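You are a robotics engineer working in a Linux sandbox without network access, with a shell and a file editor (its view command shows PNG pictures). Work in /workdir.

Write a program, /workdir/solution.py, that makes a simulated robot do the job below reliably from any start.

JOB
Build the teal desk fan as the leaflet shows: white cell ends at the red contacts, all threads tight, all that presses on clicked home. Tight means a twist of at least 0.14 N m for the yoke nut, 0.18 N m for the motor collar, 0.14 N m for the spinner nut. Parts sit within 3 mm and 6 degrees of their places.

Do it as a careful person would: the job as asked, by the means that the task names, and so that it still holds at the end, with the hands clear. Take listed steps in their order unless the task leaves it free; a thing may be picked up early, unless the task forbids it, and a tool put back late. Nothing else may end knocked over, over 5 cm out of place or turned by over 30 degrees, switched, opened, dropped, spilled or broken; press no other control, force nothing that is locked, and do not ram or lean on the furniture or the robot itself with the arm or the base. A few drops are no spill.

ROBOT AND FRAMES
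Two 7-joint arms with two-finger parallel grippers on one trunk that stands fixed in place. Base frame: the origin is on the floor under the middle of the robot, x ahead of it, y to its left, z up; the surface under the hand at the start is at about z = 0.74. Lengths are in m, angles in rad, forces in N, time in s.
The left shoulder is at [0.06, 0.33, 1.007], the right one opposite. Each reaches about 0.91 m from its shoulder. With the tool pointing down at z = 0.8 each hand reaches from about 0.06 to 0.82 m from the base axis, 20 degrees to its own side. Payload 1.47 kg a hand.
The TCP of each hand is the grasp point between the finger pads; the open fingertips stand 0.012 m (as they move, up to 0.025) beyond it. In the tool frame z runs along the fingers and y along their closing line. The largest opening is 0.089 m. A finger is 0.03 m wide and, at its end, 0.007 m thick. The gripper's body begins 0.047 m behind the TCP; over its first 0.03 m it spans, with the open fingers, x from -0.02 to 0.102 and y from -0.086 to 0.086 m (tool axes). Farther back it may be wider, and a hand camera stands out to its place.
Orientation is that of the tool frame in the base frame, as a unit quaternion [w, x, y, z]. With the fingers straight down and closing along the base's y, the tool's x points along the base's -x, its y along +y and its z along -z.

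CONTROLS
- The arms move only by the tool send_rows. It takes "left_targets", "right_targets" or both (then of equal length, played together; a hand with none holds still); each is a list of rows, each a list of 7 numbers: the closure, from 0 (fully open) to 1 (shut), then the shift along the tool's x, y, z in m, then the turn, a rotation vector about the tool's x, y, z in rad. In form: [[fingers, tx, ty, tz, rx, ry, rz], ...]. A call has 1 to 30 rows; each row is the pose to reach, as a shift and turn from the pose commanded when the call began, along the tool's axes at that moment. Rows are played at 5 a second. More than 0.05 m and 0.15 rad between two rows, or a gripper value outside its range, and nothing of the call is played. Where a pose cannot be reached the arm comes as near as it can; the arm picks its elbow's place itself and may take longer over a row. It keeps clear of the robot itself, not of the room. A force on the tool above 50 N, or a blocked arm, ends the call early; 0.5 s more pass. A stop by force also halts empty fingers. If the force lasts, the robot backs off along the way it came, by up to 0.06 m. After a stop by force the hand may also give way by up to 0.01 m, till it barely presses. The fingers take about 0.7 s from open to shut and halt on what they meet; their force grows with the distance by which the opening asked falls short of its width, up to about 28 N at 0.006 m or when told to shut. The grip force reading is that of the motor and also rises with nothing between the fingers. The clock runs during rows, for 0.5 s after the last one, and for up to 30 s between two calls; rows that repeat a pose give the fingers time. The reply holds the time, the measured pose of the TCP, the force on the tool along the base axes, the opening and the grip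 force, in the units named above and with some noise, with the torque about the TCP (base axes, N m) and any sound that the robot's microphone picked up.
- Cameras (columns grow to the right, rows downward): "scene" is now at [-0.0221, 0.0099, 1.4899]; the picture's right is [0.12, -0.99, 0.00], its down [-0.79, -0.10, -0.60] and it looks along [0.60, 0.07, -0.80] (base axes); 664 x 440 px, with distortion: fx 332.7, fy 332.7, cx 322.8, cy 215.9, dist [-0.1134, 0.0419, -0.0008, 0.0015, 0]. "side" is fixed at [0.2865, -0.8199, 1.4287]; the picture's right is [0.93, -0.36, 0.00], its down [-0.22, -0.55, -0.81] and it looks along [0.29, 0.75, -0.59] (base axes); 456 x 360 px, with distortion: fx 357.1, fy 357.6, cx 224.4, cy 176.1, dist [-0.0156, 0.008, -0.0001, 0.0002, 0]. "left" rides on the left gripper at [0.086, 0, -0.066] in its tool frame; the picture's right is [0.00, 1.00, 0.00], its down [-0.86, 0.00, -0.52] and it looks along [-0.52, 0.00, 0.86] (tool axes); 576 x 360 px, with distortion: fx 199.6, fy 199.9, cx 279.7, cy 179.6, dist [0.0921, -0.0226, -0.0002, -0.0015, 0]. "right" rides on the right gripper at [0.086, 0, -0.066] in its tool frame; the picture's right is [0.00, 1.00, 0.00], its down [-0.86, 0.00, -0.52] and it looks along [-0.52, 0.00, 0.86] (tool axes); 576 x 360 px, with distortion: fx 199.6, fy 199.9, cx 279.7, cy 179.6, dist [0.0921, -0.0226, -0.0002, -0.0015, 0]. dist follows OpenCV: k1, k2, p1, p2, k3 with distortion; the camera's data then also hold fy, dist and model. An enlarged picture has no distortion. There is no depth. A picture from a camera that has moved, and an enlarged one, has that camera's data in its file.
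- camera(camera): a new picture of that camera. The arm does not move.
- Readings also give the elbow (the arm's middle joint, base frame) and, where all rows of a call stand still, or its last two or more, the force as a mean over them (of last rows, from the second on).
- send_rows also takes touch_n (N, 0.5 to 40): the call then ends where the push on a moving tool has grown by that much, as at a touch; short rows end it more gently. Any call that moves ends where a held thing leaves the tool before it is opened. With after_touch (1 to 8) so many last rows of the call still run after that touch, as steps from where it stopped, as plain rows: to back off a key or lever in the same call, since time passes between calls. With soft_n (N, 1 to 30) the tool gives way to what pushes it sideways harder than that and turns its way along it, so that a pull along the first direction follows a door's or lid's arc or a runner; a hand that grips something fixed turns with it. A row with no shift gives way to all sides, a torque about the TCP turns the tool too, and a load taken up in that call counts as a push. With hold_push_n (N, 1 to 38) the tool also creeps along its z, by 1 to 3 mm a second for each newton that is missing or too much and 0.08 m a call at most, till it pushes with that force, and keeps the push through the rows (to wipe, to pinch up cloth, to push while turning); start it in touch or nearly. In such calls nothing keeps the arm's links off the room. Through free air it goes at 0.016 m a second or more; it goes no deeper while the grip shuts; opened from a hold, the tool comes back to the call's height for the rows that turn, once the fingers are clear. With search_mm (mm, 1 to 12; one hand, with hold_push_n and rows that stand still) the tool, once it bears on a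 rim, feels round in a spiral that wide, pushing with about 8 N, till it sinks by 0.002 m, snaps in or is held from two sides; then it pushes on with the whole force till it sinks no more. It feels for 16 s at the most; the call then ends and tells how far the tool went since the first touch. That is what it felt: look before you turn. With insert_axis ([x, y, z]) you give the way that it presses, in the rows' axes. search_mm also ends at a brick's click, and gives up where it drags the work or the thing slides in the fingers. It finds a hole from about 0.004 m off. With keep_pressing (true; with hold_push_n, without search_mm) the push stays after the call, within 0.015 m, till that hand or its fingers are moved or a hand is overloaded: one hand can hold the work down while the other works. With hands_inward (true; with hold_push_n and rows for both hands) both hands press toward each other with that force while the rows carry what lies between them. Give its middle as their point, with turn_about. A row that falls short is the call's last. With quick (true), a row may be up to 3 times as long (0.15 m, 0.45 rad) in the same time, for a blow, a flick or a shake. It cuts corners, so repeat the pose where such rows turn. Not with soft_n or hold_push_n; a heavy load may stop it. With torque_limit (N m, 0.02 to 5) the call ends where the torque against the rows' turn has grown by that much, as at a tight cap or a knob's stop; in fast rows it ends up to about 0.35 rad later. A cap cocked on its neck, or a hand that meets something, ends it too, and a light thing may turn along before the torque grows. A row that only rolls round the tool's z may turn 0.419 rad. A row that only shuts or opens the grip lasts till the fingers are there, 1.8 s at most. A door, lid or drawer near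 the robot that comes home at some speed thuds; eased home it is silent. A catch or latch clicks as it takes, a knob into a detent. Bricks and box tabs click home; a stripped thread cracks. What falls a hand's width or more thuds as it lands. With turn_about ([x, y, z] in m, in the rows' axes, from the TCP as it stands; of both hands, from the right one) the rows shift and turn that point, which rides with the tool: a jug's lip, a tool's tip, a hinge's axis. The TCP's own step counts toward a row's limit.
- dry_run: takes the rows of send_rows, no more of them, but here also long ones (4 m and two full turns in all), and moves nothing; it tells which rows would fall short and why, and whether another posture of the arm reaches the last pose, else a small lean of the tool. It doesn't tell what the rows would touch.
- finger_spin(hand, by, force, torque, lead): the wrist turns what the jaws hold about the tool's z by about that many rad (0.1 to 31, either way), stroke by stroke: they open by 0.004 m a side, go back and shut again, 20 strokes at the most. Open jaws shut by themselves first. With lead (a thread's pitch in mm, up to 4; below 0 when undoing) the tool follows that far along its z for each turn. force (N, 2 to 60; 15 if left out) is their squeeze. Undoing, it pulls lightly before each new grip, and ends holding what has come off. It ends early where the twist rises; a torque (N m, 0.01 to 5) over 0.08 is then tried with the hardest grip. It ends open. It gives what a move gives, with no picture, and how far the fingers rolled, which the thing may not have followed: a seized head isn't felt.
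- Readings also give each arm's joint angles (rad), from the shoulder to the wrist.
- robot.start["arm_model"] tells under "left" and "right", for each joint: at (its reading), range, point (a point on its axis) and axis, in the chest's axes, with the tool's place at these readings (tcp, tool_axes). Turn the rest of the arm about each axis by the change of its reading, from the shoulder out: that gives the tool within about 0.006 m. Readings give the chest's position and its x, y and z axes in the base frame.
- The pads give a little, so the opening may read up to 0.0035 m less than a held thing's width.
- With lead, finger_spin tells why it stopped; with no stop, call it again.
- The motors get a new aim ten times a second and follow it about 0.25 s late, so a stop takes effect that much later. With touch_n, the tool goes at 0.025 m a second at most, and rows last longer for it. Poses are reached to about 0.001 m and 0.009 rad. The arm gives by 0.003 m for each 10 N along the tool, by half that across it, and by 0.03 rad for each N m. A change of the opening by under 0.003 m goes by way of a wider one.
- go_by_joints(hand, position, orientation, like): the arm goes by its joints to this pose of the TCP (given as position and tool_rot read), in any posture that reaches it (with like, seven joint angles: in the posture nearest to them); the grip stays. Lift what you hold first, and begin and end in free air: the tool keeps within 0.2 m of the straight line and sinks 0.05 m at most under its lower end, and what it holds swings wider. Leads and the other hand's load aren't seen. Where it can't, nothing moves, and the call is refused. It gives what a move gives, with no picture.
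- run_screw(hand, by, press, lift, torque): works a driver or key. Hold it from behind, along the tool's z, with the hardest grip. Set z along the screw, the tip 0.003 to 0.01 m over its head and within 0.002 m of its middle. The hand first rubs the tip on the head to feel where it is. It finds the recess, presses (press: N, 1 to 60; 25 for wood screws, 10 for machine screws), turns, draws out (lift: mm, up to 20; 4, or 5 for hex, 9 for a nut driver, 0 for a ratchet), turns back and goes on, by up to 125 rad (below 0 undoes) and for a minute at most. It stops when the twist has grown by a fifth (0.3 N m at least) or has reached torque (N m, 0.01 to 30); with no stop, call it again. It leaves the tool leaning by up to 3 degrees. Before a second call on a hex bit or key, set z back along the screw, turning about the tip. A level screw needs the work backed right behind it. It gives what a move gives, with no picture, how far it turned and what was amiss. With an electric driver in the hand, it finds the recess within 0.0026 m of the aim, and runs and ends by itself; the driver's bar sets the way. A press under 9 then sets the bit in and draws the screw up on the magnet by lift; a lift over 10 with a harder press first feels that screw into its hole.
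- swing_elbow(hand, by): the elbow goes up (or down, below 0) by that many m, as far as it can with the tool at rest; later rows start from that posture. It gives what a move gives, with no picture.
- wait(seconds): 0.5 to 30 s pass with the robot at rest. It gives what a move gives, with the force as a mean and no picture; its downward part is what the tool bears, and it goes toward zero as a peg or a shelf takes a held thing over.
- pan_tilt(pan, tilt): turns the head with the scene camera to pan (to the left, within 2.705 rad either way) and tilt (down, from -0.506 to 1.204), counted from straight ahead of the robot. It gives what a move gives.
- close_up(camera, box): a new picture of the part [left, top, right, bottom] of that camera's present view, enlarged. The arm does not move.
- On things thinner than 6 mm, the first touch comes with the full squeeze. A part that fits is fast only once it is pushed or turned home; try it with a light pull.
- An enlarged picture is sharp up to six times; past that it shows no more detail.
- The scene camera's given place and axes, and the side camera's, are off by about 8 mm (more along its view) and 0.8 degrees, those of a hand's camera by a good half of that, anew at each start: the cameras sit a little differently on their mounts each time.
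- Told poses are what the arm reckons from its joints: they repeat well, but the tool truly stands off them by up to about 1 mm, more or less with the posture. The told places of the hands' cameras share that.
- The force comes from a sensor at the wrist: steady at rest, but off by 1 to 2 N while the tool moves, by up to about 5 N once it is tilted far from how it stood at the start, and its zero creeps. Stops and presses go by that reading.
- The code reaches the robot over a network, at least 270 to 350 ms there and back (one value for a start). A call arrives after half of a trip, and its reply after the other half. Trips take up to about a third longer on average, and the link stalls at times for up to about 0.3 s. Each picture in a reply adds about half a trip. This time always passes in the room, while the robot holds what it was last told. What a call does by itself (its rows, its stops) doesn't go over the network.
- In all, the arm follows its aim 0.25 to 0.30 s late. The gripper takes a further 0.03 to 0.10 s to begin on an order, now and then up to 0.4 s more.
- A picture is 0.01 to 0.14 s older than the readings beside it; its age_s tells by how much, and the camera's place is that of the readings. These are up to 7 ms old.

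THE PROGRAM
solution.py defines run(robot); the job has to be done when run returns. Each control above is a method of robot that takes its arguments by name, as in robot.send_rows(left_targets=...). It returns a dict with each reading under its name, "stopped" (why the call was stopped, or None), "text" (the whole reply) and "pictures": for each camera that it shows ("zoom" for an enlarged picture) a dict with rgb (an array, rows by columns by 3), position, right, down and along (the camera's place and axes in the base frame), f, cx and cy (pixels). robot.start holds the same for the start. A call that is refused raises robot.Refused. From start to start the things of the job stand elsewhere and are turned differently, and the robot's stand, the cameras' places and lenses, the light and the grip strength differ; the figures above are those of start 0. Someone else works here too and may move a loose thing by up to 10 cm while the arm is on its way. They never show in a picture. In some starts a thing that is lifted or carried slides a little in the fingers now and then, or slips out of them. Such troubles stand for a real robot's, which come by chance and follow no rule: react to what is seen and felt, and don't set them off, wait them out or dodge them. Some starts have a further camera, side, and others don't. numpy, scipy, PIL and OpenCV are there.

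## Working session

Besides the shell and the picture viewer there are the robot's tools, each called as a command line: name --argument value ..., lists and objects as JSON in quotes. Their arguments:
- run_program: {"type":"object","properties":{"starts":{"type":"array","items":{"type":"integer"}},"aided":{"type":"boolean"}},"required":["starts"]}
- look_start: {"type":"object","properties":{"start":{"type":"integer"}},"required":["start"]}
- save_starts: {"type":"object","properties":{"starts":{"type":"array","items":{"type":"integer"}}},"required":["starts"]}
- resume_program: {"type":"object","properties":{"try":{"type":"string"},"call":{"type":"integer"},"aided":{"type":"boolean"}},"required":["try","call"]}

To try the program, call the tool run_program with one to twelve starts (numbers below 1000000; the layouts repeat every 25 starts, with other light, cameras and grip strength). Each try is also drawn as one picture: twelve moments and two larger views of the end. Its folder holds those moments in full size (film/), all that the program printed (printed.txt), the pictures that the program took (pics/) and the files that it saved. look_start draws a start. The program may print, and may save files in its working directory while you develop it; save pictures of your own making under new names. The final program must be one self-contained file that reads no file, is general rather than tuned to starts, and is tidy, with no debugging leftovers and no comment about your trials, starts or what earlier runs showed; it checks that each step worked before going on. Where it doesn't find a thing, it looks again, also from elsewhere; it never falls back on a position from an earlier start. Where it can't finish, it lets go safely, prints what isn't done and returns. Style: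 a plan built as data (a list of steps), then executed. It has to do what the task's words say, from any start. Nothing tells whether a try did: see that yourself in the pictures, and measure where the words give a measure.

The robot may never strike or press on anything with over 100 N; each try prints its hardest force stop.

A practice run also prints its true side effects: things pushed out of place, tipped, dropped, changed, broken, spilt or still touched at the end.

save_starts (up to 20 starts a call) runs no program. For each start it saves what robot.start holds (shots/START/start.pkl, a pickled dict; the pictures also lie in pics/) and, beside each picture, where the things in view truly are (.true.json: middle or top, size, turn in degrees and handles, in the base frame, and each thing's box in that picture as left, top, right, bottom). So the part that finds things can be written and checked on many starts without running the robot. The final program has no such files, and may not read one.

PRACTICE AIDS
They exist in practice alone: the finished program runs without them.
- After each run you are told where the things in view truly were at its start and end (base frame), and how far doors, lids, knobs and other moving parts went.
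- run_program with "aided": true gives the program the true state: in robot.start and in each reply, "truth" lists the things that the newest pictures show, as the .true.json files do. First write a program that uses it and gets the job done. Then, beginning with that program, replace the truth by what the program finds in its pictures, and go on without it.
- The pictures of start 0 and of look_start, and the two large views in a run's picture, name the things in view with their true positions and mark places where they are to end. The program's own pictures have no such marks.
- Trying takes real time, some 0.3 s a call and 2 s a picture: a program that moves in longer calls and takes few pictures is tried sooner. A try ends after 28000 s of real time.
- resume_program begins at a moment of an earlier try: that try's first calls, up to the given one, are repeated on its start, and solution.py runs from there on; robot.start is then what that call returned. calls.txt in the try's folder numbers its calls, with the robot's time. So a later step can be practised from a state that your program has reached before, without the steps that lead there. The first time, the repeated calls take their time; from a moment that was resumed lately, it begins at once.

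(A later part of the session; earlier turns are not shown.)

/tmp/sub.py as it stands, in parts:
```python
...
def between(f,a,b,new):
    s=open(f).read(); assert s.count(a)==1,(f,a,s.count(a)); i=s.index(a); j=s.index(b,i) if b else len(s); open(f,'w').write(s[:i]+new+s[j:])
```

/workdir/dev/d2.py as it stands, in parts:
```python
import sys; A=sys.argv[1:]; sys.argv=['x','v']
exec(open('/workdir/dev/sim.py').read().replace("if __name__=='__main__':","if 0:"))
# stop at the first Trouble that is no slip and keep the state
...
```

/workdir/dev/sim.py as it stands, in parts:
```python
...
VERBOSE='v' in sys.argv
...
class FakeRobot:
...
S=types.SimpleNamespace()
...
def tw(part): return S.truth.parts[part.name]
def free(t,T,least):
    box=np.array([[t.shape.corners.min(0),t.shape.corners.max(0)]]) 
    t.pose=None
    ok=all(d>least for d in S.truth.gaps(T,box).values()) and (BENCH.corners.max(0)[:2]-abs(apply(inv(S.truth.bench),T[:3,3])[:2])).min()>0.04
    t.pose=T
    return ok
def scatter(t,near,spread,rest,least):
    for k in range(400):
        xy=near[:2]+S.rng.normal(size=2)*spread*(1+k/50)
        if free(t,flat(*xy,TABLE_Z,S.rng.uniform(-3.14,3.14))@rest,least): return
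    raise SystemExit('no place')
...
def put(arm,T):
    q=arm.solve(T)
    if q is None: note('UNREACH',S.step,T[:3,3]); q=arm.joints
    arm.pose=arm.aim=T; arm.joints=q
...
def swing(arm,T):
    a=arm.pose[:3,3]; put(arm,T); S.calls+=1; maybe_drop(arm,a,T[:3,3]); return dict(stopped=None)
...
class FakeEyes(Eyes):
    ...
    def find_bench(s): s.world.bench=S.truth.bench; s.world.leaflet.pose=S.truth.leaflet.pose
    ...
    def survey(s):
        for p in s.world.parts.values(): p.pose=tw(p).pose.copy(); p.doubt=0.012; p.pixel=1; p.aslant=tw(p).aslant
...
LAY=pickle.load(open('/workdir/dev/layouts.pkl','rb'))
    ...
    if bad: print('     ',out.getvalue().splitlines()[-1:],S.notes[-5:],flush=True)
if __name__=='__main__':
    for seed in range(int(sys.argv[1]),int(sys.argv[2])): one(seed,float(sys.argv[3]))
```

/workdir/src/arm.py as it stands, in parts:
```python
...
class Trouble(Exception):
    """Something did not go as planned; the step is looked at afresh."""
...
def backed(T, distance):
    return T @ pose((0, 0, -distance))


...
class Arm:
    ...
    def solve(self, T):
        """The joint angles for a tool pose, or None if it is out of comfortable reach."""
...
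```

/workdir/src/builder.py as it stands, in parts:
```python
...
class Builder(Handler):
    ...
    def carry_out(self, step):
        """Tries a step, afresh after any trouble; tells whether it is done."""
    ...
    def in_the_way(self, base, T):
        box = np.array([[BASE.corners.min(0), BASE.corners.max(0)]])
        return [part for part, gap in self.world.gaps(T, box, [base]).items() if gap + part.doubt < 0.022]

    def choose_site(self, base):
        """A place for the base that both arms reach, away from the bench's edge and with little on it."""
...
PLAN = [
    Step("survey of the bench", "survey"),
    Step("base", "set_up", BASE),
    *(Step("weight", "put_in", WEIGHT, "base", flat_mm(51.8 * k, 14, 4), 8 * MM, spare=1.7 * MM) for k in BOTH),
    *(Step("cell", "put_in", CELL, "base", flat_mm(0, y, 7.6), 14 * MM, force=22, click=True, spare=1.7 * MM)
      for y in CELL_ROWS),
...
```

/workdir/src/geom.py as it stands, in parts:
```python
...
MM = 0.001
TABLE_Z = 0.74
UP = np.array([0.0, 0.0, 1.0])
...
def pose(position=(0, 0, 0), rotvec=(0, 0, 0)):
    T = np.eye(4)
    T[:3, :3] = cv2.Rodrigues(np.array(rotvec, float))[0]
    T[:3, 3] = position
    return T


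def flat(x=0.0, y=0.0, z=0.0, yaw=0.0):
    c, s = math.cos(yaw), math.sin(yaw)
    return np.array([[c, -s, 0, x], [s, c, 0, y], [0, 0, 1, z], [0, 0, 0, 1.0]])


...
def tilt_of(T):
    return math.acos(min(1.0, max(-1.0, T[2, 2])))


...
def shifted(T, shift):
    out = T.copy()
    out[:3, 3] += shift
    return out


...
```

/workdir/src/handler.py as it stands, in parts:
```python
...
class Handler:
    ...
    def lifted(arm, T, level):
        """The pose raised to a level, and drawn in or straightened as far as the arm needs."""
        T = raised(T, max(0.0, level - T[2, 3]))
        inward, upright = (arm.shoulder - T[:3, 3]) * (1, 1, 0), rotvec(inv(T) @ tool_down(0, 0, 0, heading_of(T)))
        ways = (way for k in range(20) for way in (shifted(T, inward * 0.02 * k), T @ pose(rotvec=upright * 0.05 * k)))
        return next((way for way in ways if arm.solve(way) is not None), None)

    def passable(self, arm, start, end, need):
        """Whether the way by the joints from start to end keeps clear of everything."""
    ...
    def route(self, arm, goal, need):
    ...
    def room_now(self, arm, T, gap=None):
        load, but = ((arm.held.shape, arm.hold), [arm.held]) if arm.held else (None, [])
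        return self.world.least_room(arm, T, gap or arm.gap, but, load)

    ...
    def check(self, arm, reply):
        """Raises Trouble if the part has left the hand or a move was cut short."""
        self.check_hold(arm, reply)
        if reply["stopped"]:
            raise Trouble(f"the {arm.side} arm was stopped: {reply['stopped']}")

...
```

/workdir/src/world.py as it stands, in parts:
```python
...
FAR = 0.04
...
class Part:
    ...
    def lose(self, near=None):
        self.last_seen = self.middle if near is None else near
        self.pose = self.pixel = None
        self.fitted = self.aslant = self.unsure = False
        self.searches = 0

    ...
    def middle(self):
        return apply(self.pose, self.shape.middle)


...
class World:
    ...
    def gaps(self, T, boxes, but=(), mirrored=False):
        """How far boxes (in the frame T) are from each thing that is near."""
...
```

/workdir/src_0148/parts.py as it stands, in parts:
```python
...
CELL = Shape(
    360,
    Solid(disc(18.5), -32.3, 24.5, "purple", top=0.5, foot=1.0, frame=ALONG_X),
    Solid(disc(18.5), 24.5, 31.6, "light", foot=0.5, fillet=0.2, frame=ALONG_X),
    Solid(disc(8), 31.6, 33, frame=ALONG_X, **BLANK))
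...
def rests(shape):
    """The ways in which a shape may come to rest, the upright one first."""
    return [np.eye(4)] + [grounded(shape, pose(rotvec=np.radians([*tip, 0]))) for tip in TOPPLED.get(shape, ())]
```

```bash
cd /workdir/src; cat ../dev/sub.py; cat geom.py | sed -n 1,103p; cat detect.py
```

```text
def sub(f,a,b):
    s=open(f).read(); assert s.count(a)==1,(f,a,s.count(a)); open(f,'w').write(s.replace(a,b))
def between(f,a,b,new):
    s=open(f).read(); assert s.count(a)==1,(f,a,s.count(a)); i=s.index(a); j=s.index(b,i) if b else len(s); open(f,'w').write(s[:i]+new+s[j:])
"""Builds the teal desk fan of the leaflet with a two-armed robot."""
import copy
import functools
import itertools
import math
import re
from dataclasses import dataclass, field

import cv2
import numpy as np
from numpy.linalg import inv
from scipy.ndimage import maximum_filter1d
from scipy.optimize import least_squares
from scipy.spatial import cKDTree
from scipy.spatial.transform import Rotation
from scipy.stats import qmc

MM = 0.001
TABLE_Z = 0.74
UP = np.array([0.0, 0.0, 1.0])


# --------------------------------------------------------------------------
# Poses (4 x 4 matrices)
# --------------------------------------------------------------------------

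def pose(position=(0, 0, 0), rotvec=(0, 0, 0)):
    T = np.eye(4)
    T[:3, :3] = cv2.Rodrigues(np.array(rotvec, float))[0]
    T[:3, 3] = position
    return T


def flat(x=0.0, y=0.0, z=0.0, yaw=0.0):
    c, s = math.cos(yaw), math.sin(yaw)
    return np.array([[c, -s, 0, x], [s, c, 0, y], [0, 0, 1, z], [0, 0, 0, 1.0]])


def flat_mm(x=0.0, y=0.0, z=0.0, degrees=0.0):
    return flat(x * MM, y * MM, z * MM, math.radians(degrees))


def apply(T, points):
    return np.asarray(points) @ T[:3, :3].T + T[:3, 3]


def rotvec(T):
    return Rotation.from_matrix(T[:3, :3]).as_rotvec()


def twist(T):
    return np.r_[T[:3, 3], rotvec(T)]


def nudge(six):
    return pose(six[:3], six[3:])


def yaw_of(T):
    return math.atan2(T[1, 0], T[0, 0])


def tilt_of(T):
    return math.acos(min(1.0, max(-1.0, T[2, 2])))


def toppled(T):
    return tilt_of(T) > 0.6


def wrap(angle, period=2 * math.pi):
    return (angle + period / 2) % period - period / 2


def norm(v):
    return float(np.linalg.norm(v))


def shifted(T, shift):
    out = T.copy()
    out[:3, 3] += shift
    return out


def raised(T, height):
    return shifted(T, UP * height)


def turned_about(axis, angle, T):
    """The pose T, turned about the upright line through the origin of the pose axis."""
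    return flat(*axis[:2, 3], 0, angle) @ flat(*-axis[:2, 3]) @ T


def ramp(x, zero, one):
    return np.clip((x - zero) / (one - zero), 0, 1)


def grid(centre, radius, step):
    """Places on a level square grid within a circle."""
    count = int(radius / step)
    xy = np.mgrid[-count:count + 1, -count:count + 1].reshape(2, -1).T * step
    xy = xy[np.linalg.norm(xy, axis=1) <= radius + 1e-9]
    return np.c_[xy, np.zeros(len(xy))] + centre


# --------------------------------------------------------------------------
# Searching pictures for shapes by their colours and edges
# --------------------------------------------------------------------------

COLOURS = ("mat", "teal", "lime", "light", "grey", "dark", "purple", "orange", "red")
SLANTS = 8
FULL, UNKNOWN = 250, 75


def chroma(rgb):
    logs = np.log(rgb + 8.0)
    return logs[..., 1] - logs[..., 0], logs[..., 2] - logs[..., 1]


def colour_cast(rgb):
    """How much too blue a camera shows the green mat."""
    green, blue = chroma(cv2.GaussianBlur(np.asarray(rgb, np.float32), (0, 0), 1.5))
    mat = (green > 0.4) & (blue < 0.05)
    return float(np.median((blue + 0.1 * green)[mat])) + 0.085 if mat.sum() > 500 else 0.0


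def colour_maps(rgb, cast):
    """How much each pixel looks like each of the colours, in their order."""
    green, blue = chroma(rgb)
    blue -= cast
    value = rgb[..., 1]
    usual = float(np.median(value[green > 0.2])) if np.mean(green > 0.2) > 0.02 else 90.0
    nearby = cv2.resize(cv2.medianBlur(value[::6, ::6].astype(np.uint8), 11), value.shape[::-1])
    neutral = ramp(np.abs(green), 0.3, 0.14) * ramp(np.abs(blue), 0.35, 0.2)
    yield np.maximum(ramp(green, 0.0, 0.15) * ramp(blue + 0.1 * green, 0.04, -0.02), UNKNOWN / FULL)
    yield ramp(green, 0.08, 0.25) * ramp(blue + 0.1 * green, -0.06, -0.01)
    yield ramp(green, 0.0, 0.1) * ramp(blue + 0.25 * green, 0.03, -0.06)
    yield neutral * ramp(value / usual, 0.7, 1.25)
    yield neutral
    yield neutral * ramp(value / np.maximum(usual, nearby), 2.0, 1.1)
    yield ramp(blue - green, 0.15, 0.45) * ramp(blue, 0.05, 0.2)
    yield ramp(blue, -0.2, -0.4) * ramp(green, 0.15, 0.0)
    yield ramp(green, -0.05, -0.3) * ramp(np.abs(blue), 0.35, 0.2)


def edge_maps(rgb):
    """How much each pixel looks like an edge of each slant."""
    xx = xy = yy = 0
    for channel in cv2.split(rgb):
        root = cv2.GaussianBlur(np.sqrt(np.maximum(channel, 0)), (0, 0), 0.7)
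        across, down = (cv2.Sobel(root, cv2.CV_32F, *axis, scale=1 / 8) for axis in ((1, 0), (0, 1)))
        xx, xy, yy = xx + across * across, xy + across * down, yy + down * down
    for k in range(SLANTS):
        s, c = math.sin(k * math.pi / SLANTS), math.cos(k * math.pi / SLANTS)
        square = np.maximum(s * s * xx - 2 * s * c * xy + c * c * yy, 0)
        strength = np.maximum(np.sqrt(square) - np.sqrt(np.maximum(xx + yy - square, 0)), 0) ** 2
        yield cv2.blur(cv2.dilate(strength / (strength + 0.04), np.ones((2, 2))), (2, 2), anchor=(0, 0))


def shrinkage(tolerance, grain):
    return 2 ** (max(0, round(2 * math.log2(tolerance / grain))) / 2)


def clues(picture, shrink):
    """Maps of how much each pixel looks like each colour and each slant of edge, at a coarser size."""
    if shrink not in picture.clues:
        small = cv2.resize(picture.rgb, None, fx=1 / shrink, fy=1 / shrink, interpolation=cv2.INTER_AREA)
        layers = itertools.chain(colour_maps(cv2.GaussianBlur(small, (0, 0), 0.6), picture.cast), edge_maps(small))
        maps = np.array([np.pad(np.uint8(layer * FULL + 0.5), 1, constant_values=UNKNOWN) for layer in layers])
        picture.clues[shrink] = maps, 0
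    maps, known = picture.clues[shrink]
    if picture.cluttered:
        maps[COLOURS.index("mat")] = FULL
    elif known != len(picture.screens):
        taken = np.pad(cv2.resize(picture.taken, (maps.shape[2] - 2, maps.shape[1] - 2), interpolation=cv2.INTER_AREA), 1)
        maps[:, taken > 0] = UNKNOWN
        picture.clues[shrink] = maps, len(picture.screens)
    return maps


@functools.lru_cache(maxsize=4000)
def probes(shape, eye, up, tolerance):
    """Points on and round a shape as seen from an eye, what each should look like, and its weight."""
    eye, rng = shape.middle + np.array(eye), np.random.default_rng(0)
    spacing = max(1.5 * tolerance, shape.radius / 14)
    points, ways, out, trust = seen_edges(shape.solids, eye, spacing)
    rows = [np.c_[points, ways, np.full(len(trust), -1), np.outer(trust / trust.sum(), [1, 0, 0])]]
    patches = {}
    for solid in (solid for solid in shape.solids if solid.colour):
        skin, normals, flank = solid.skin(spacing)
        area = np.sum(normals * (eye - skin), 1) * ~(solid.mirror & (normals @ up < 0.75)) * np.where(flank, 0.6, 1.0)
        colour = "grey" if solid.mirror and norm(eye - shape.middle) < 0.4 else solid.colour
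        patches.setdefault(colour, []).append(np.c_[skin + 0.1 * MM * normals, area][area > 0])
    sight = (points - eye) / np.linalg.norm(points - eye, axis=1, keepdims=True)
    aside = np.cross(ways, sight)
    aside *= (np.sign(np.sum(aside * out, 1)) / (np.linalg.norm(aside, axis=1) + 1e-9))[:, None]
    patches["mat"] = [np.c_[points + (2 * tolerance + MM) * aside + 2 * shape.radius * sight, trust]]
    for colour, patch in patches.items():
        patch = np.vstack(patch)
        patch = patch[rng.permutation(len(patch))[:160]]
        patch = patch[~hidden_by(shape.solids, patch[:, :3], eye)][:60]
        if colour == "mat":
            patch[:, :3] += 2 * shape.radius * (eye - patch[:, :3]) / np.linalg.norm(eye - patch[:, :3], axis=1, keepdims=True)
        weight = patch[:, 3] / max(patch[:, 3].sum(), 1e-9) * len(patch) ** 0.5
        rows.append(np.c_[patch[:, :3], np.tile([0, 0, 0, COLOURS.index(colour)], (len(patch), 1)),
                          np.outer(weight, [0, 0, 1] if colour == "mat" else [0, 1, 0])])
    rows = np.vstack(rows)
    return rows[:, :3], rows[:, 3:6], rows[:, 6].astype(int), rows[:, 7:] / np.maximum(rows[:, 7:].sum(0), 1e-9)


def likeness(shape, picture, T, shifts, tolerance):
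    """For the shape at T and each shift: how well its edges, its colours and the mat round it show."""
    middle, back = apply(T, shape.middle), inv(picture.camera)
    eye = apply(inv(T), picture.camera[:3, 3]) - shape.middle
    distance = 1.3 ** round(math.log(norm(eye), 1.3))
    eye = np.round(eye / norm(eye) * 8) / 8 * distance
    points, ways, layers, weights = probes(shape, tuple(eye), tuple(T[2, :3].round() + 0), tolerance)
    shrink = shrinkage(tolerance, picture.grain(middle))
    maps = clues(picture, shrink)
    points = apply(back @ T, points)
    way = picture.pixels(points + 1e-4 * ways @ (back @ T)[:3, :3].T) - picture.pixels(points)
    slant = np.rint(np.arctan2(way[:, 1], way[:, 0]) / math.pi * SLANTS).astype(int) % SLANTS
    layers = np.where(layers < 0, len(COLOURS) + slant, layers).astype(np.int32)
    shifts = (shifts @ back[:3, :3].T).astype(np.float32)
    x, y, z = (points[:, k].astype(np.float32) + shifts[:, k, None] for k in range(3))
    scale = np.float32(picture.f / shrink) / z
    centre = ((picture.centre + 0.5) / shrink + 1).tolist()
    columns = np.clip(x * scale + centre[0], 0, maps.shape[2] - 1).astype(np.int32)
    rows = np.clip(y * scale + centre[1], 0, maps.shape[1] - 1).astype(np.int32)
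    return np.float32(maps.ravel()[(layers * maps.shape[1] + rows) * maps.shape[2] + columns]) @ np.float32(weights / FULL)


def merit(marks):
    edges, colours, mat = np.moveaxis(marks, -1, 0)
    return (edges + 0.02) ** 0.5 * (colours + 0.02) ** 0.5 * (0.5 + 0.5 * mat)


def coarseness(shape):
    return float(np.clip(shape.radius / 20, 1.25 * MM, 8 * MM))


def search(shape, picture, places, rest=np.eye(4), yaws=None, keep=3, tolerance=None):
    """The likeliest poses of a shape at the given places, best first. rest is how it lies at yaw 0."""
    tolerance = tolerance or coarseness(shape)
    if yaws is None:
        period = shape.period if abs(rest[2, 2]) > 0.99 else 2 * math.pi
        yaws = np.linspace(0, period, max(1, round(period * shape.radius / tolerance / 2.5)), endpoint=False)
    found = []
    tiles = np.round((places[:, :2] - places[:, :2].mean(0)) / 0.16)
    for tile in np.unique(tiles, axis=0):
        batch = places[np.all(tiles == tile, 1)]
        centre = batch.mean(0)
        for yaw in yaws:
            T = flat(*centre, yaw) @ rest
            merits = merit(likeness(shape, picture, T, batch - centre, tolerance))
            for _ in range(keep):
                k = np.argmax(merits)
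                found.append((merits[k], shifted(T, batch[k] - centre)))
                merits[np.linalg.norm(batch - batch[k], axis=1) < 4 * tolerance] = 0
    best = []
    for _, T in sorted(found, key=lambda item: -item[0]):
        near = [other for other in best if norm(apply(T, shape.middle) - apply(other, shape.middle)) < 6 * tolerance]
        apart = [abs(wrap(norm(rotvec(inv(other) @ T)), shape.period or 1e-6)) * shape.radius for other in near]
        if min(apart, default=1.0) > 6 * tolerance and (len(near) < 2 or len(places) == 1):
            best.append(T)
        if len(best) == keep:
            break
    return best


def polish(shape, picture, T):
    """Fits a pose that a search has given, and scores it."""
    tolerance, spread = coarseness(shape), on_level(shape, T=T)
    if picture.grain(T[:3, 3]) < tolerance / 2:
        tolerance = max(tolerance / 2.5, 0.7 * MM)
        turns = np.linspace(-3, 3, 7) * 1.5 * tolerance / shape.radius if spread[5] else [0.0]
        middle = apply(T, shape.middle)
        T = search(shape, picture, grid(middle, 4 * tolerance, tolerance), shifted(T, -middle), turns, 1, tolerance)[0]
    result = fit(shape, [picture], T, spread, 2.5 * tolerance)
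    if shape is DRUM and tilt_of(T) < 0.1:
        poses = search(shape.key, picture, result.pose[None, :3, 3], keep=5, tolerance=tolerance)
        turned = [fit(shape.key, [picture], T, on_level(shape, 0.5 * MM), 2 * tolerance) for T in poses]
        T = max(turned, key=lambda other: other.agreement).pose
        result = fit(shape, [picture], T, spread, tolerance)
    result.score = score(shape, picture, result)
    return result


def score(shape, picture, result):
    tolerance = max(coarseness(shape) / 2.5, 0.7 * MM, picture.grain(result.pose[:3, 3]))
    marks = likeness(shape, picture, result.pose, np.zeros((1, 3)), tolerance)[0]
    return float(merit(np.r_[(marks[0] + result.agreement * result.share ** 0.5) / 2, marks[1:]]))


def promising(shape, picture, places, rest=np.eye(4)):
    """Those places at which the picture shows some edges and enough of the shape's main colour."""
    grain = picture.grain(places.mean(0))
    shrink = shrinkage(coarseness(shape), grain)
    maps = clues(picture, shrink)
    width = 1 + 2 * int(0.8 * shape.radius / grain / shrink)
    pixels = picture.project(places + apply(rest, shape.middle))
    worth = picture.shows(pixels)
    colour = maps[COLOURS.index("dark" if shape is BOARD else shape.solids[0].colour)]
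    for layer in (np.float32(colour) / FULL, (np.float32(maps[len(COLOURS):].max(0)) / FULL) ** 3):
        amount = cv2.blur(layer * (layer > (UNKNOWN + 2) / FULL), (width, width))
        columns, rows = np.clip((pixels + 0.5) / shrink + 1, 0, np.array(amount.shape[::-1]) - 1).astype(int).T
        worth &= amount[rows, columns] > 0.04
    return places[worth]


def sightings(shape, picture, places, rest=np.eye(4), keep=4):
    """Scored fits of a shape at the most likely of the given places, best first."""
    places = promising(shape, picture, places, rest)
    poses = search(shape, picture, places, rest, keep=keep) if len(places) else []
    return sorted((polish(shape, picture, T) for T in poses), key=lambda result: -result.score)


def attitudes(shape):
    """The ways in which a fallen part may be turned about its middle, 0.3 rad apart."""
    def angles(span, scale=1.0):
        return np.linspace(0, span, max(1, round(span * scale / 0.3)), endpoint=False)

    for tilt in np.arange(0, math.pi if shape in TOPPLED else 0.7, 0.3):
        for way, spin in itertools.product(angles(2 * math.pi, math.sin(tilt)), angles(shape.period)):
            T = flat(yaw=way) @ pose(rotvec=(0, tilt, 0)) @ flat(yaw=spin - way) @ pose(-shape.middle)
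            if shape is not CELL or abs(T[2, 1]) < 0.08:
                yield T


def fit_freely(shape, pictures, T, reach):
    """Fits a part's height and slant, too, to pictures taken at different places, and scores the result."""
    spread = (0.01, 0.01, 0.01, 0.0 if shape is CELL else 0.2, 0.2, 0.2 if shape.period else 0.0)
    result = fit(shape, pictures, T, spread, reach, T @ pose(shape.middle))
    result.score = float(np.mean([score(shape, picture, result) for picture in pictures]))
    return result


def search_freely(shape, pictures, places, tolerance, keep=16):
    """Scored fits of a shape that is turned any way, with its middle near one of the places, best first."""
    for picture in pictures:
        places = promising(shape, picture, places, pose(-shape.middle)) if len(places) else places
    found, tiles = [], np.round(places[:, :2] / 0.08)
    for tile, attitude in itertools.product(np.unique(tiles, axis=0), attitudes(shape)):
        batch = places[np.all(tiles == tile, 1)]
        T = shifted(attitude, batch.mean(0))
        merits = np.prod([merit(likeness(shape, picture, T, batch - batch.mean(0), tolerance)) for picture in pictures], 0)
        found.append((merits.max(), batch[np.argmax(merits)], attitude))
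    best = []
    for _, place, attitude in sorted(found, key=lambda item: -item[0]):
        if len(best) < keep and sum(norm(place - other) < shape.radius / 2 for other, _ in best) < keep / 2:
            best.append((place, attitude))
    rough = [fit_freely(shape, pictures, shifted(attitude, place), 2 * tolerance) for place, attitude in best]
    return sorted((fit_freely(shape, pictures, result.pose, 2 * MM) for result in rough), key=lambda result: -result.score)
```

```bash
cd /workdir/src; cp -r /workdir/src /workdir/src_0320; cat > /tmp/e1.py <<'E'
from sub import *
between('handler.py','    def route(self, arm, goal, need):','    def room_now','''    def route(self, arm, goal, need):
        """Stops on a clear way to a goal that lie above its ends, as low as will do."""
        for level in (0, 0.83, 0.86, 0.89, 0.92, 0.95, 0.98, 1.02, 1.06, 1.12, 1.2):
            up, over = (self.lifted(arm, T, level) if level > T[2, 3] + 0.01 else None for T in (arm.pose, goal))
            for stops in ([over], [up], [up, over]) if level else ([],):
                if any(T is None or self.room_now(arm, T) < need for T in stops):
                    continue
                joints = [arm.joints] + [arm.solve(T) for T in stops + [goal]]
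                if all(self.passable(arm, a, b, need) for a, b in zip(joints, joints[1:])):
                    return stops + [goal]
        return None

    def way_out(self, arm, start, joints, need=8 * MM):
        """Stops, found by steps at random, that lead from start to where the arm can swing to its rest."""
        chance, ways, rest = np.random.default_rng(0), [([], start, joints)], arm.solve(arm.rest)
        if self.passable(arm, joints, rest, need):
            return []
        for _ in range(300):
            way, T, joints = ways[int(len(ways) * chance.random() ** 2)]
            size = chance.uniform(0.02, 0.12)
            stop = shifted(backed(T, size * chance.random()), size * (UP + chance.normal(size=3)) / 2)
            stop = stop @ pose(rotvec=1.5 * size * chance.normal(size=3))
            there = arm.solve(stop)
            if self.room_now(arm, stop) > max(0, min(need, self.room_now(arm, T))) and self.passable(arm, joints, there, need):
                if self.passable(arm, there, rest, need):
                    return way + [stop]
                ways.append((way + [stop], stop, there))
        raise Trouble(f"the {arm.side} arm has no clear way")

''')
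between('handler.py','        if not stops:\n            raise Trouble(f"the {arm.side} arm has no clear way")','        for T in stops:\n            self.check(arm, arm.swing(T))','''        if not stops:
            stops = self.way_out(arm, arm.pose, arm.joints) + [arm.rest]
            stops += [] if goal is arm.rest else self.way_out(arm, goal, arm.solve(goal))[::-1] + [goal]
''')
E
PYTHONPATH=../dev python /tmp/e1.py; cd ../dev; cat > sim2.py <<'E'
# one dropped part, near the fan or anywhere on its way: python sim2.py first last near|far [v]
import sys
exec(open('/workdir/dev/sim.py').read().replace("if __name__=='__main__':","if 0:"))
def scenario(seed,mode):
    S.rng=rng=np.random.default_rng(seed); S.notes=[]; S.calls=0; S.fuse=S.grasp=None; S.fitting=False; S.squared=True; S.pdrop=S.pmove=0
    keys=[k for k in sorted(LAY)]; lay=LAY[keys[rng.integers(len(keys))]]; w=S.truth=World(); w.bench,w.leaflet.pose,w.leaflet.doubt=lay['bench'],lay['leaflet'],0
    for p in w.parts.values():
        p.pose=lay.get(p.name)
        if p.pose is not None: p.aslant=p.shape is CELL and p.pose[2,3]>TABLE_Z+2*MM
    for p in w.parts.values():
        if p.pose is None: scatter(p,np.array([0.55,-0.3]),0.05,np.eye(4),0.02)
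    b=S.b=Builder(FakeRobot()); b.eyes.find_bench(); b.eyes.survey()
    for p in b.world.parts.values(): p.doubt=3*MM; p.pixel=None
    for a in b.arms: put(a,a.rest); a.calibrated=True
    base=b.world.parts['base']; T=b.choose_site(base); b.site=T[:3,3]
    way=b.in_the_way(base,T); w.parts['base'].pose=T; w.parts['base'].fitted=True
    for p in way: scatter(tw(p),np.array([0.55,0.35*np.sign(p.middle[1])]),0.05,np.eye(4),0.03)
    steps=[s for s in PLAN[2:] if s.shape]; step=steps[seed%len(steps)]
    b.done=set(PLAN[:PLAN.index(step)])
    for s in steps[:steps.index(step)]:
        t=next(t for t in w.parts.values() if t.shape is s.shape and not t.fitted); t.pose=w.parts[s.host].pose@s.place; t.fitted=True; t.aslant=False
    t=next(t for t in w.parts.values() if t.shape is step.shape and not t.fitted); R=rests(t.shape); t.aslant=False
    rest=R[0] if rng.random()<0.4 else R[rng.integers(len(R))]; home=t.middle
    for k in range(1000):
        if mode=='near':
            a=math.atan2(*(home-b.site)[1::-1])+rng.normal()*0.8; xy=b.site[:2]+rng.uniform(0.07,0.13+t.shape.radius)*np.array([math.cos(a),math.sin(a)])
        else: xy=home[:2]+(b.site-home)[:2]*rng.random()**2+rng.normal(size=2)*0.015
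        if free(t,flat(*xy,TABLE_Z,rng.uniform(-3.14,3.14))@rest,0.0): break
    for p in b.world.parts.values(): p.pose=tw(p).pose.copy(); p.fitted=tw(p).fitted; p.aslant=tw(p).aslant; p.doubt=0 if p.fitted else p.doubt
    gap=min(d for o,d in S.truth.gaps(t.pose,np.array([[t.shape.corners.min(0),t.shape.corners.max(0)]]),[t]).items()) if S.truth.gaps(t.pose,np.array([[t.shape.corners.min(0),t.shape.corners.max(0)]]),[t]) else FAR
    info=f"{t.name} at {(t.middle-b.site)[:2].round(3)} site {b.site[:2].round(2)} tilt {round(math.degrees(tilt_of(t.pose)))} gap {gap*1000:.0f}"
    b.world.parts[t.name].lose(t.middle)
    return b,step,info
def one2(seed,mode):
    b,step,info=scenario(seed,mode); t=time.time(); out=io.StringIO(); bad=None; S.step=step.title; count=[0]
    global trace
    def counting(*a):
        _trace(*a)
        if a[0]=='TROUBLE':
            count[0]+=1
            if count[0]>=3: raise KeyboardInterrupt
    _trace,trace=trace,counting
    with contextlib.redirect_stdout(sys.stdout if VERBOSE else out):
        try: bad=None if b.carry_out(step) else 'x'
        except KeyboardInterrupt: bad='x'
        except Exception: bad='CRASH '+traceback.format_exc()[-500:]
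    trace=_trace
    odd=[n for n in S.notes if n[:3].isupper()]; n=lambda k:sum(n.startswith(k) for n in S.notes)
    print(seed,'FAIL '+bad if bad else 'ok',info,f"fetch {n('fetch')} stood {n('stood')} cpu {time.time()-t:.0f}",odd[:2] or '',out.getvalue().splitlines()[-1:] or '',flush=True)
if __name__=='__main__':
    for seed in (range(int(sys.argv[1]),int(sys.argv[2])) if ',' not in sys.argv[1] else eval(sys.argv[1])): one2(seed,sys.argv[3])
E
(OMP_NUM_THREADS=1 timeout 400 python sim2.py 0 54 near > /tmp/n.txt 2>&1 &); OMP_NUM_THREADS=1 timeout 400 python sim2.py 100 190 far > /tmp/f.txt 2>&1; grep -c . /tmp/n.txt /tmp/f.txt; grep -v "ok.*cpu [0-9]*  $" /tmp/n.txt /tmp/f.txt | cut -c1-220
```

```text
/tmp/n.txt:45
/tmp/f.txt:66
/tmp/n.txt:7 FAIL x knob2 at [ 0.02 -0.08] site [0.5  0.06] tilt 90 gap 3 fetch 3 stood 0 cpu 31  ['knob: the knob2 cannot be reached']
/tmp/f.txt:132 ok cap at [ 0.04 -0.1 ] site [0.41 0.  ] tilt 0 gap 13 fetch 1 stood 0 cpu 55 ['FLIP cap [-0.07  0.73  0.    2.1  -1.83 -0.97  0.37] [ 0.13 -0.07  0.    2.43  1.17  1.03 -2.2 ]'] 
/tmp/f.txt:149 FAIL x spinner at [ 0.52 -0.28] site [0.38 0.  ] tilt 0 gap 41 fetch 3 stood 0 cpu 6  ['spinner nut: the spinner cannot be reached']
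/tmp/f.txt:159 FAIL x knob2 at [ 0.21 -0.22] site [0.41 0.  ] tilt 180 gap 42 fetch 20 stood 1 cpu 3  ['knob: the knob cannot be taken up']
```

```bash
cd /workdir/dev; cut -c1-150 /tmp/n.txt; OMP_NUM_THREADS=1 python sim2.py 149,159 0 far v | grep -v "last look\|shut\|set down" | cut -c1-150 | head -50
```

```text
0 ok weight1 at [ 0.14 -0.03] site [0.41 0.  ] tilt 90 gap 1 fetch 0 stood 0 cpu 0  
1 ok weight2 at [-0.01 -0.11] site [ 0.41 -0.02] tilt 90 gap 8 fetch 1 stood 1 cpu 3  
2 ok cell1 at [0.16 0.02] site [0.41 0.  ] tilt 0 gap 20 fetch 0 stood 0 cpu 0  
3 ok cell2 at [ 0.1  -0.11] site [0.41 0.08] tilt 0 gap 18 fetch 0 stood 0 cpu 0  
4 ok board at [ 0.05 -0.14] site [0.41 0.  ] tilt 108 gap 16 fetch 0 stood 1 cpu 1  
5 ok shell at [0.03 0.22] site [0.35 0.08] tilt 0 gap 40 fetch 0 stood 0 cpu 0  
6 ok knob1 at [-0.08  0.05] site [0.36 0.08] tilt 0 gap 9 fetch 0 stood 0 cpu 1  
7 FAIL x knob2 at [ 0.02 -0.08] site [0.5  0.06] tilt 90 gap 3 fetch 3 stood 0 cpu 31  ['knob: the knob2 cannot be reached']
8 ok yoke at [-0.07 -0.18] site [0.41 0.  ] tilt 0 gap 40 fetch 0 stood 0 cpu 0  
9 ok nut at [ 0.01 -0.13] site [0.36 0.08] tilt 0 gap 37 fetch 1 stood 0 cpu 15  
10 ok drum at [0.14 0.09] site [ 0.32 -0.03] tilt 0 gap 11 fetch 0 stood 0 cpu 1  
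11 ok clip1 at [ 0.12 -0.02] site [0.39 0.02] tilt 0 gap 37 fetch 0 stood 0 cpu 1  
12 ok clip2 at [-0.03 -0.1 ] site [0.41 0.  ] tilt 0 gap 17 fetch 1 stood 0 cpu 8  
13 ok motor at [ 0.16 -0.03] site [0.41 0.  ] tilt 108 gap 38 fetch 1 stood 1 cpu 2  
14 ok collar at [0.04 0.1 ] site [0.39 0.02] tilt 0 gap 3 fetch 1 stood 0 cpu 41  
15 ok impeller at [0.18 0.05] site [0.5  0.06] tilt 0 gap 52 fetch 0 stood 0 cpu 1  
16 ok spinner at [ 0.13 -0.06] site [0.41 0.04] tilt 0 gap 48 fetch 0 stood 0 cpu 6  
17 ok grille at [0.03 0.2 ] site [0.41 0.  ] tilt 0 gap 24 fetch 0 stood 0 cpu 1  
18 ok cap at [0.07 0.1 ] site [0.41 0.  ] tilt 90 gap 18 fetch 1 stood 1 cpu 11  
19 ok weight1 at [-0.11  0.07] site [0.41 0.  ] tilt 0 gap 35 fetch 0 stood 0 cpu 0  
20 ok weight2 at [-0.03 -0.11] site [0.41 0.  ] tilt 0 gap 15 fetch 0 stood 0 cpu 0  
21 ok cell1 at [0.16 0.  ] site [0.38 0.  ] tilt 0 gap 31 fetch 0 stood 0 cpu 0  
22 ok cell2 at [ 0.04 -0.13] site [ 0.32 -0.03] tilt 0 gap 40 fetch 0 stood 0 cpu 0  
23 ok board at [-0.04 -0.1 ] site [0.41 0.  ] tilt 0 gap 12 fetch 0 stood 0 cpu 0  
24 ok shell at [0.2  0.06] site [0.39 0.09] tilt 0 gap 33 fetch 0 stood 0 cpu 0  
25 ok knob1 at [ 0.09 -0.01] site [0.41 0.04] tilt 0 gap 11 fetch 0 stood 0 cpu 2  
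26 ok knob2 at [0.1  0.02] site [0.41 0.  ] tilt 0 gap 27 fetch 0 stood 0 cpu 1  
27 ok yoke at [ 0.18 -0.08] site [0.41 0.  ] tilt 90 gap 30 fetch 0 stood 1 cpu 1  
28 ok nut at [0.12 0.07] site [ 0.45 -0.1 ] tilt 0 gap 10 fetch 0 stood 0 cpu 2  
29 ok drum at [0.09 0.16] site [0.5  0.06] tilt 0 gap 9 fetch 0 stood 0 cpu 0  
30 ok clip1 at [-0.02  0.09] site [0.41 0.03] tilt 0 gap 8 fetch 0 stood 0 cpu 1  
31 ok clip2 at [0.12 0.02] site [0.41 0.02] tilt 180 gap 43 fetch 0 stood 2 cpu 2  
32 ok motor at [0.1  0.02] site [0.41 0.  ] tilt 0 gap 1 fetch 1 stood 0 cpu 155  
33 ok collar at [ 0.05 -0.12] site [0.41 0.  ] tilt 90 gap 21 fetch 0 stood 1 cpu 5  
34 ok impeller at [-0.13 -0.07] site [0.53 0.  ] tilt 0 gap 8 fetch 0 stood 0 cpu 2  
35 ok spinner at [ 0.1  -0.04] site [0.41 0.03] tilt 0 gap 16 fetch 1 stood 0 cpu 55  
36 ok grille at [0.15 0.04] site [0.39 0.09] tilt 0 gap 10 fetch 0 stood 0 cpu 2  
37 ok cap at [-0.07 -0.11] site [0.39 0.02] tilt 180 gap 11 fetch 0 stood 2 cpu 6  
38 ok weight1 at [ 0.03 -0.11] site [0.38 0.04] tilt 0 gap 16 fetch 0 stood 0 cpu 0  
39 ok weight2 at [ 0.07 -0.11] site [0.41 0.  ] tilt 90 gap 18 fetch 0 stood 1 cpu 2  
40 ok cell1 at [-0.13 -0.07] site [0.41 0.02] tilt 0 gap 14 fetch 1 stood 0 cpu 17  
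41 ok cell2 at [-0.08  0.09] site [ 0.45 -0.1 ] tilt 0 gap 15 fetch 0 stood 0 cpu 0  
42 ok board at [-0.1  -0.12] site [0.41 0.03] tilt 108 gap 24 fetch 0 stood 1 cpu 1  
43 ok shell at [-0.13  0.17] site [0.41 0.04] tilt 0 gap 40 fetch 0 stood 0 cpu 0  
44 ok knob1 at [ 0.14 -0.03] site [0.35 0.08] tilt 0 gap 59 fetch 0 stood 0 cpu 1  
    candidate spinner 1.0 [ 0.9  -0.29  0.75] 0.0
    VIEWS spinner [ 0.9  -0.29  0.74] 0.043
    NOTE fetch spinner
spinner nut: the spinner cannot be reached
    TROUBLE the spinner cannot be reached
    NOTE fetch spinner
spinner nut: the spinner cannot be reached
    TROUBLE the spinner cannot be reached
    NOTE fetch spinner
spinner nut: the spinner cannot be reached
    TROUBLE the spinner cannot be reached
149 FAIL x spinner at [ 0.52 -0.28] site [0.38 0.  ] tilt 0 gap 41 fetch 3 stood 0 cpu 7  
    candidate knob2 1.0 [ 0.62 -0.22  0.75] 3.142
    VIEWS knob2 [ 0.62 -0.22  0.74] 0.042
    take knob2 right lean -33 [ 0.62 -0.21  0.77]
    NOTE stood knob2
    NOTE fetch knob2
    take knob2 right lean 0 [ 0.56 -0.31  0.77]
    NOTE fetch knob2
    take knob2 right lean 0 [ 0.56 -0.31  0.77]
    NOTE fetch knob2
    take knob2 right lean 0 [ 0.56 -0.31  0.77]
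    NOTE fetch knob2
    take knob2 right lean 0 [ 0.56 -0.31  0.77]
    NOTE fetch knob2
    take knob2 right lean 0 [ 0.56 -0.31  0.77]
    NOTE fetch knob2
    take knob2 right lean 0 [ 0.56 -0.31  0.77]
knob: the knob cannot be taken up
    TROUBLE the knob cannot be taken up
    NOTE fetch knob2
    take knob2 right lean 0 [ 0.56 -0.31  0.77]
    NOTE fetch knob2
    take knob2 right lean 0 [ 0.56 -0.31  0.77]
    NOTE fetch knob2
    take knob2 right lean 0 [ 0.56 -0.31  0.77]
    NOTE fetch knob2
    take knob2 right lean 0 [ 0.56 -0.31  0.77]
    NOTE fetch knob2
    take knob2 right lean 0 [ 0.56 -0.31  0.77]
    NOTE fetch knob2
    take knob2 right lean 0 [ 0.56 -0.31  0.77]
    NOTE fetch knob2
    take knob2 right lean 0 [ 0.56 -0.31  0.77]
knob: the knob cannot be taken up
    TROUBLE the knob cannot be taken up
    NOTE fetch knob2
    take knob2 right lean 0 [ 0.56 -0.31  0.77]
    NOTE fetch knob2
    take knob2 right lean 0 [ 0.56 -0.31  0.77]
```

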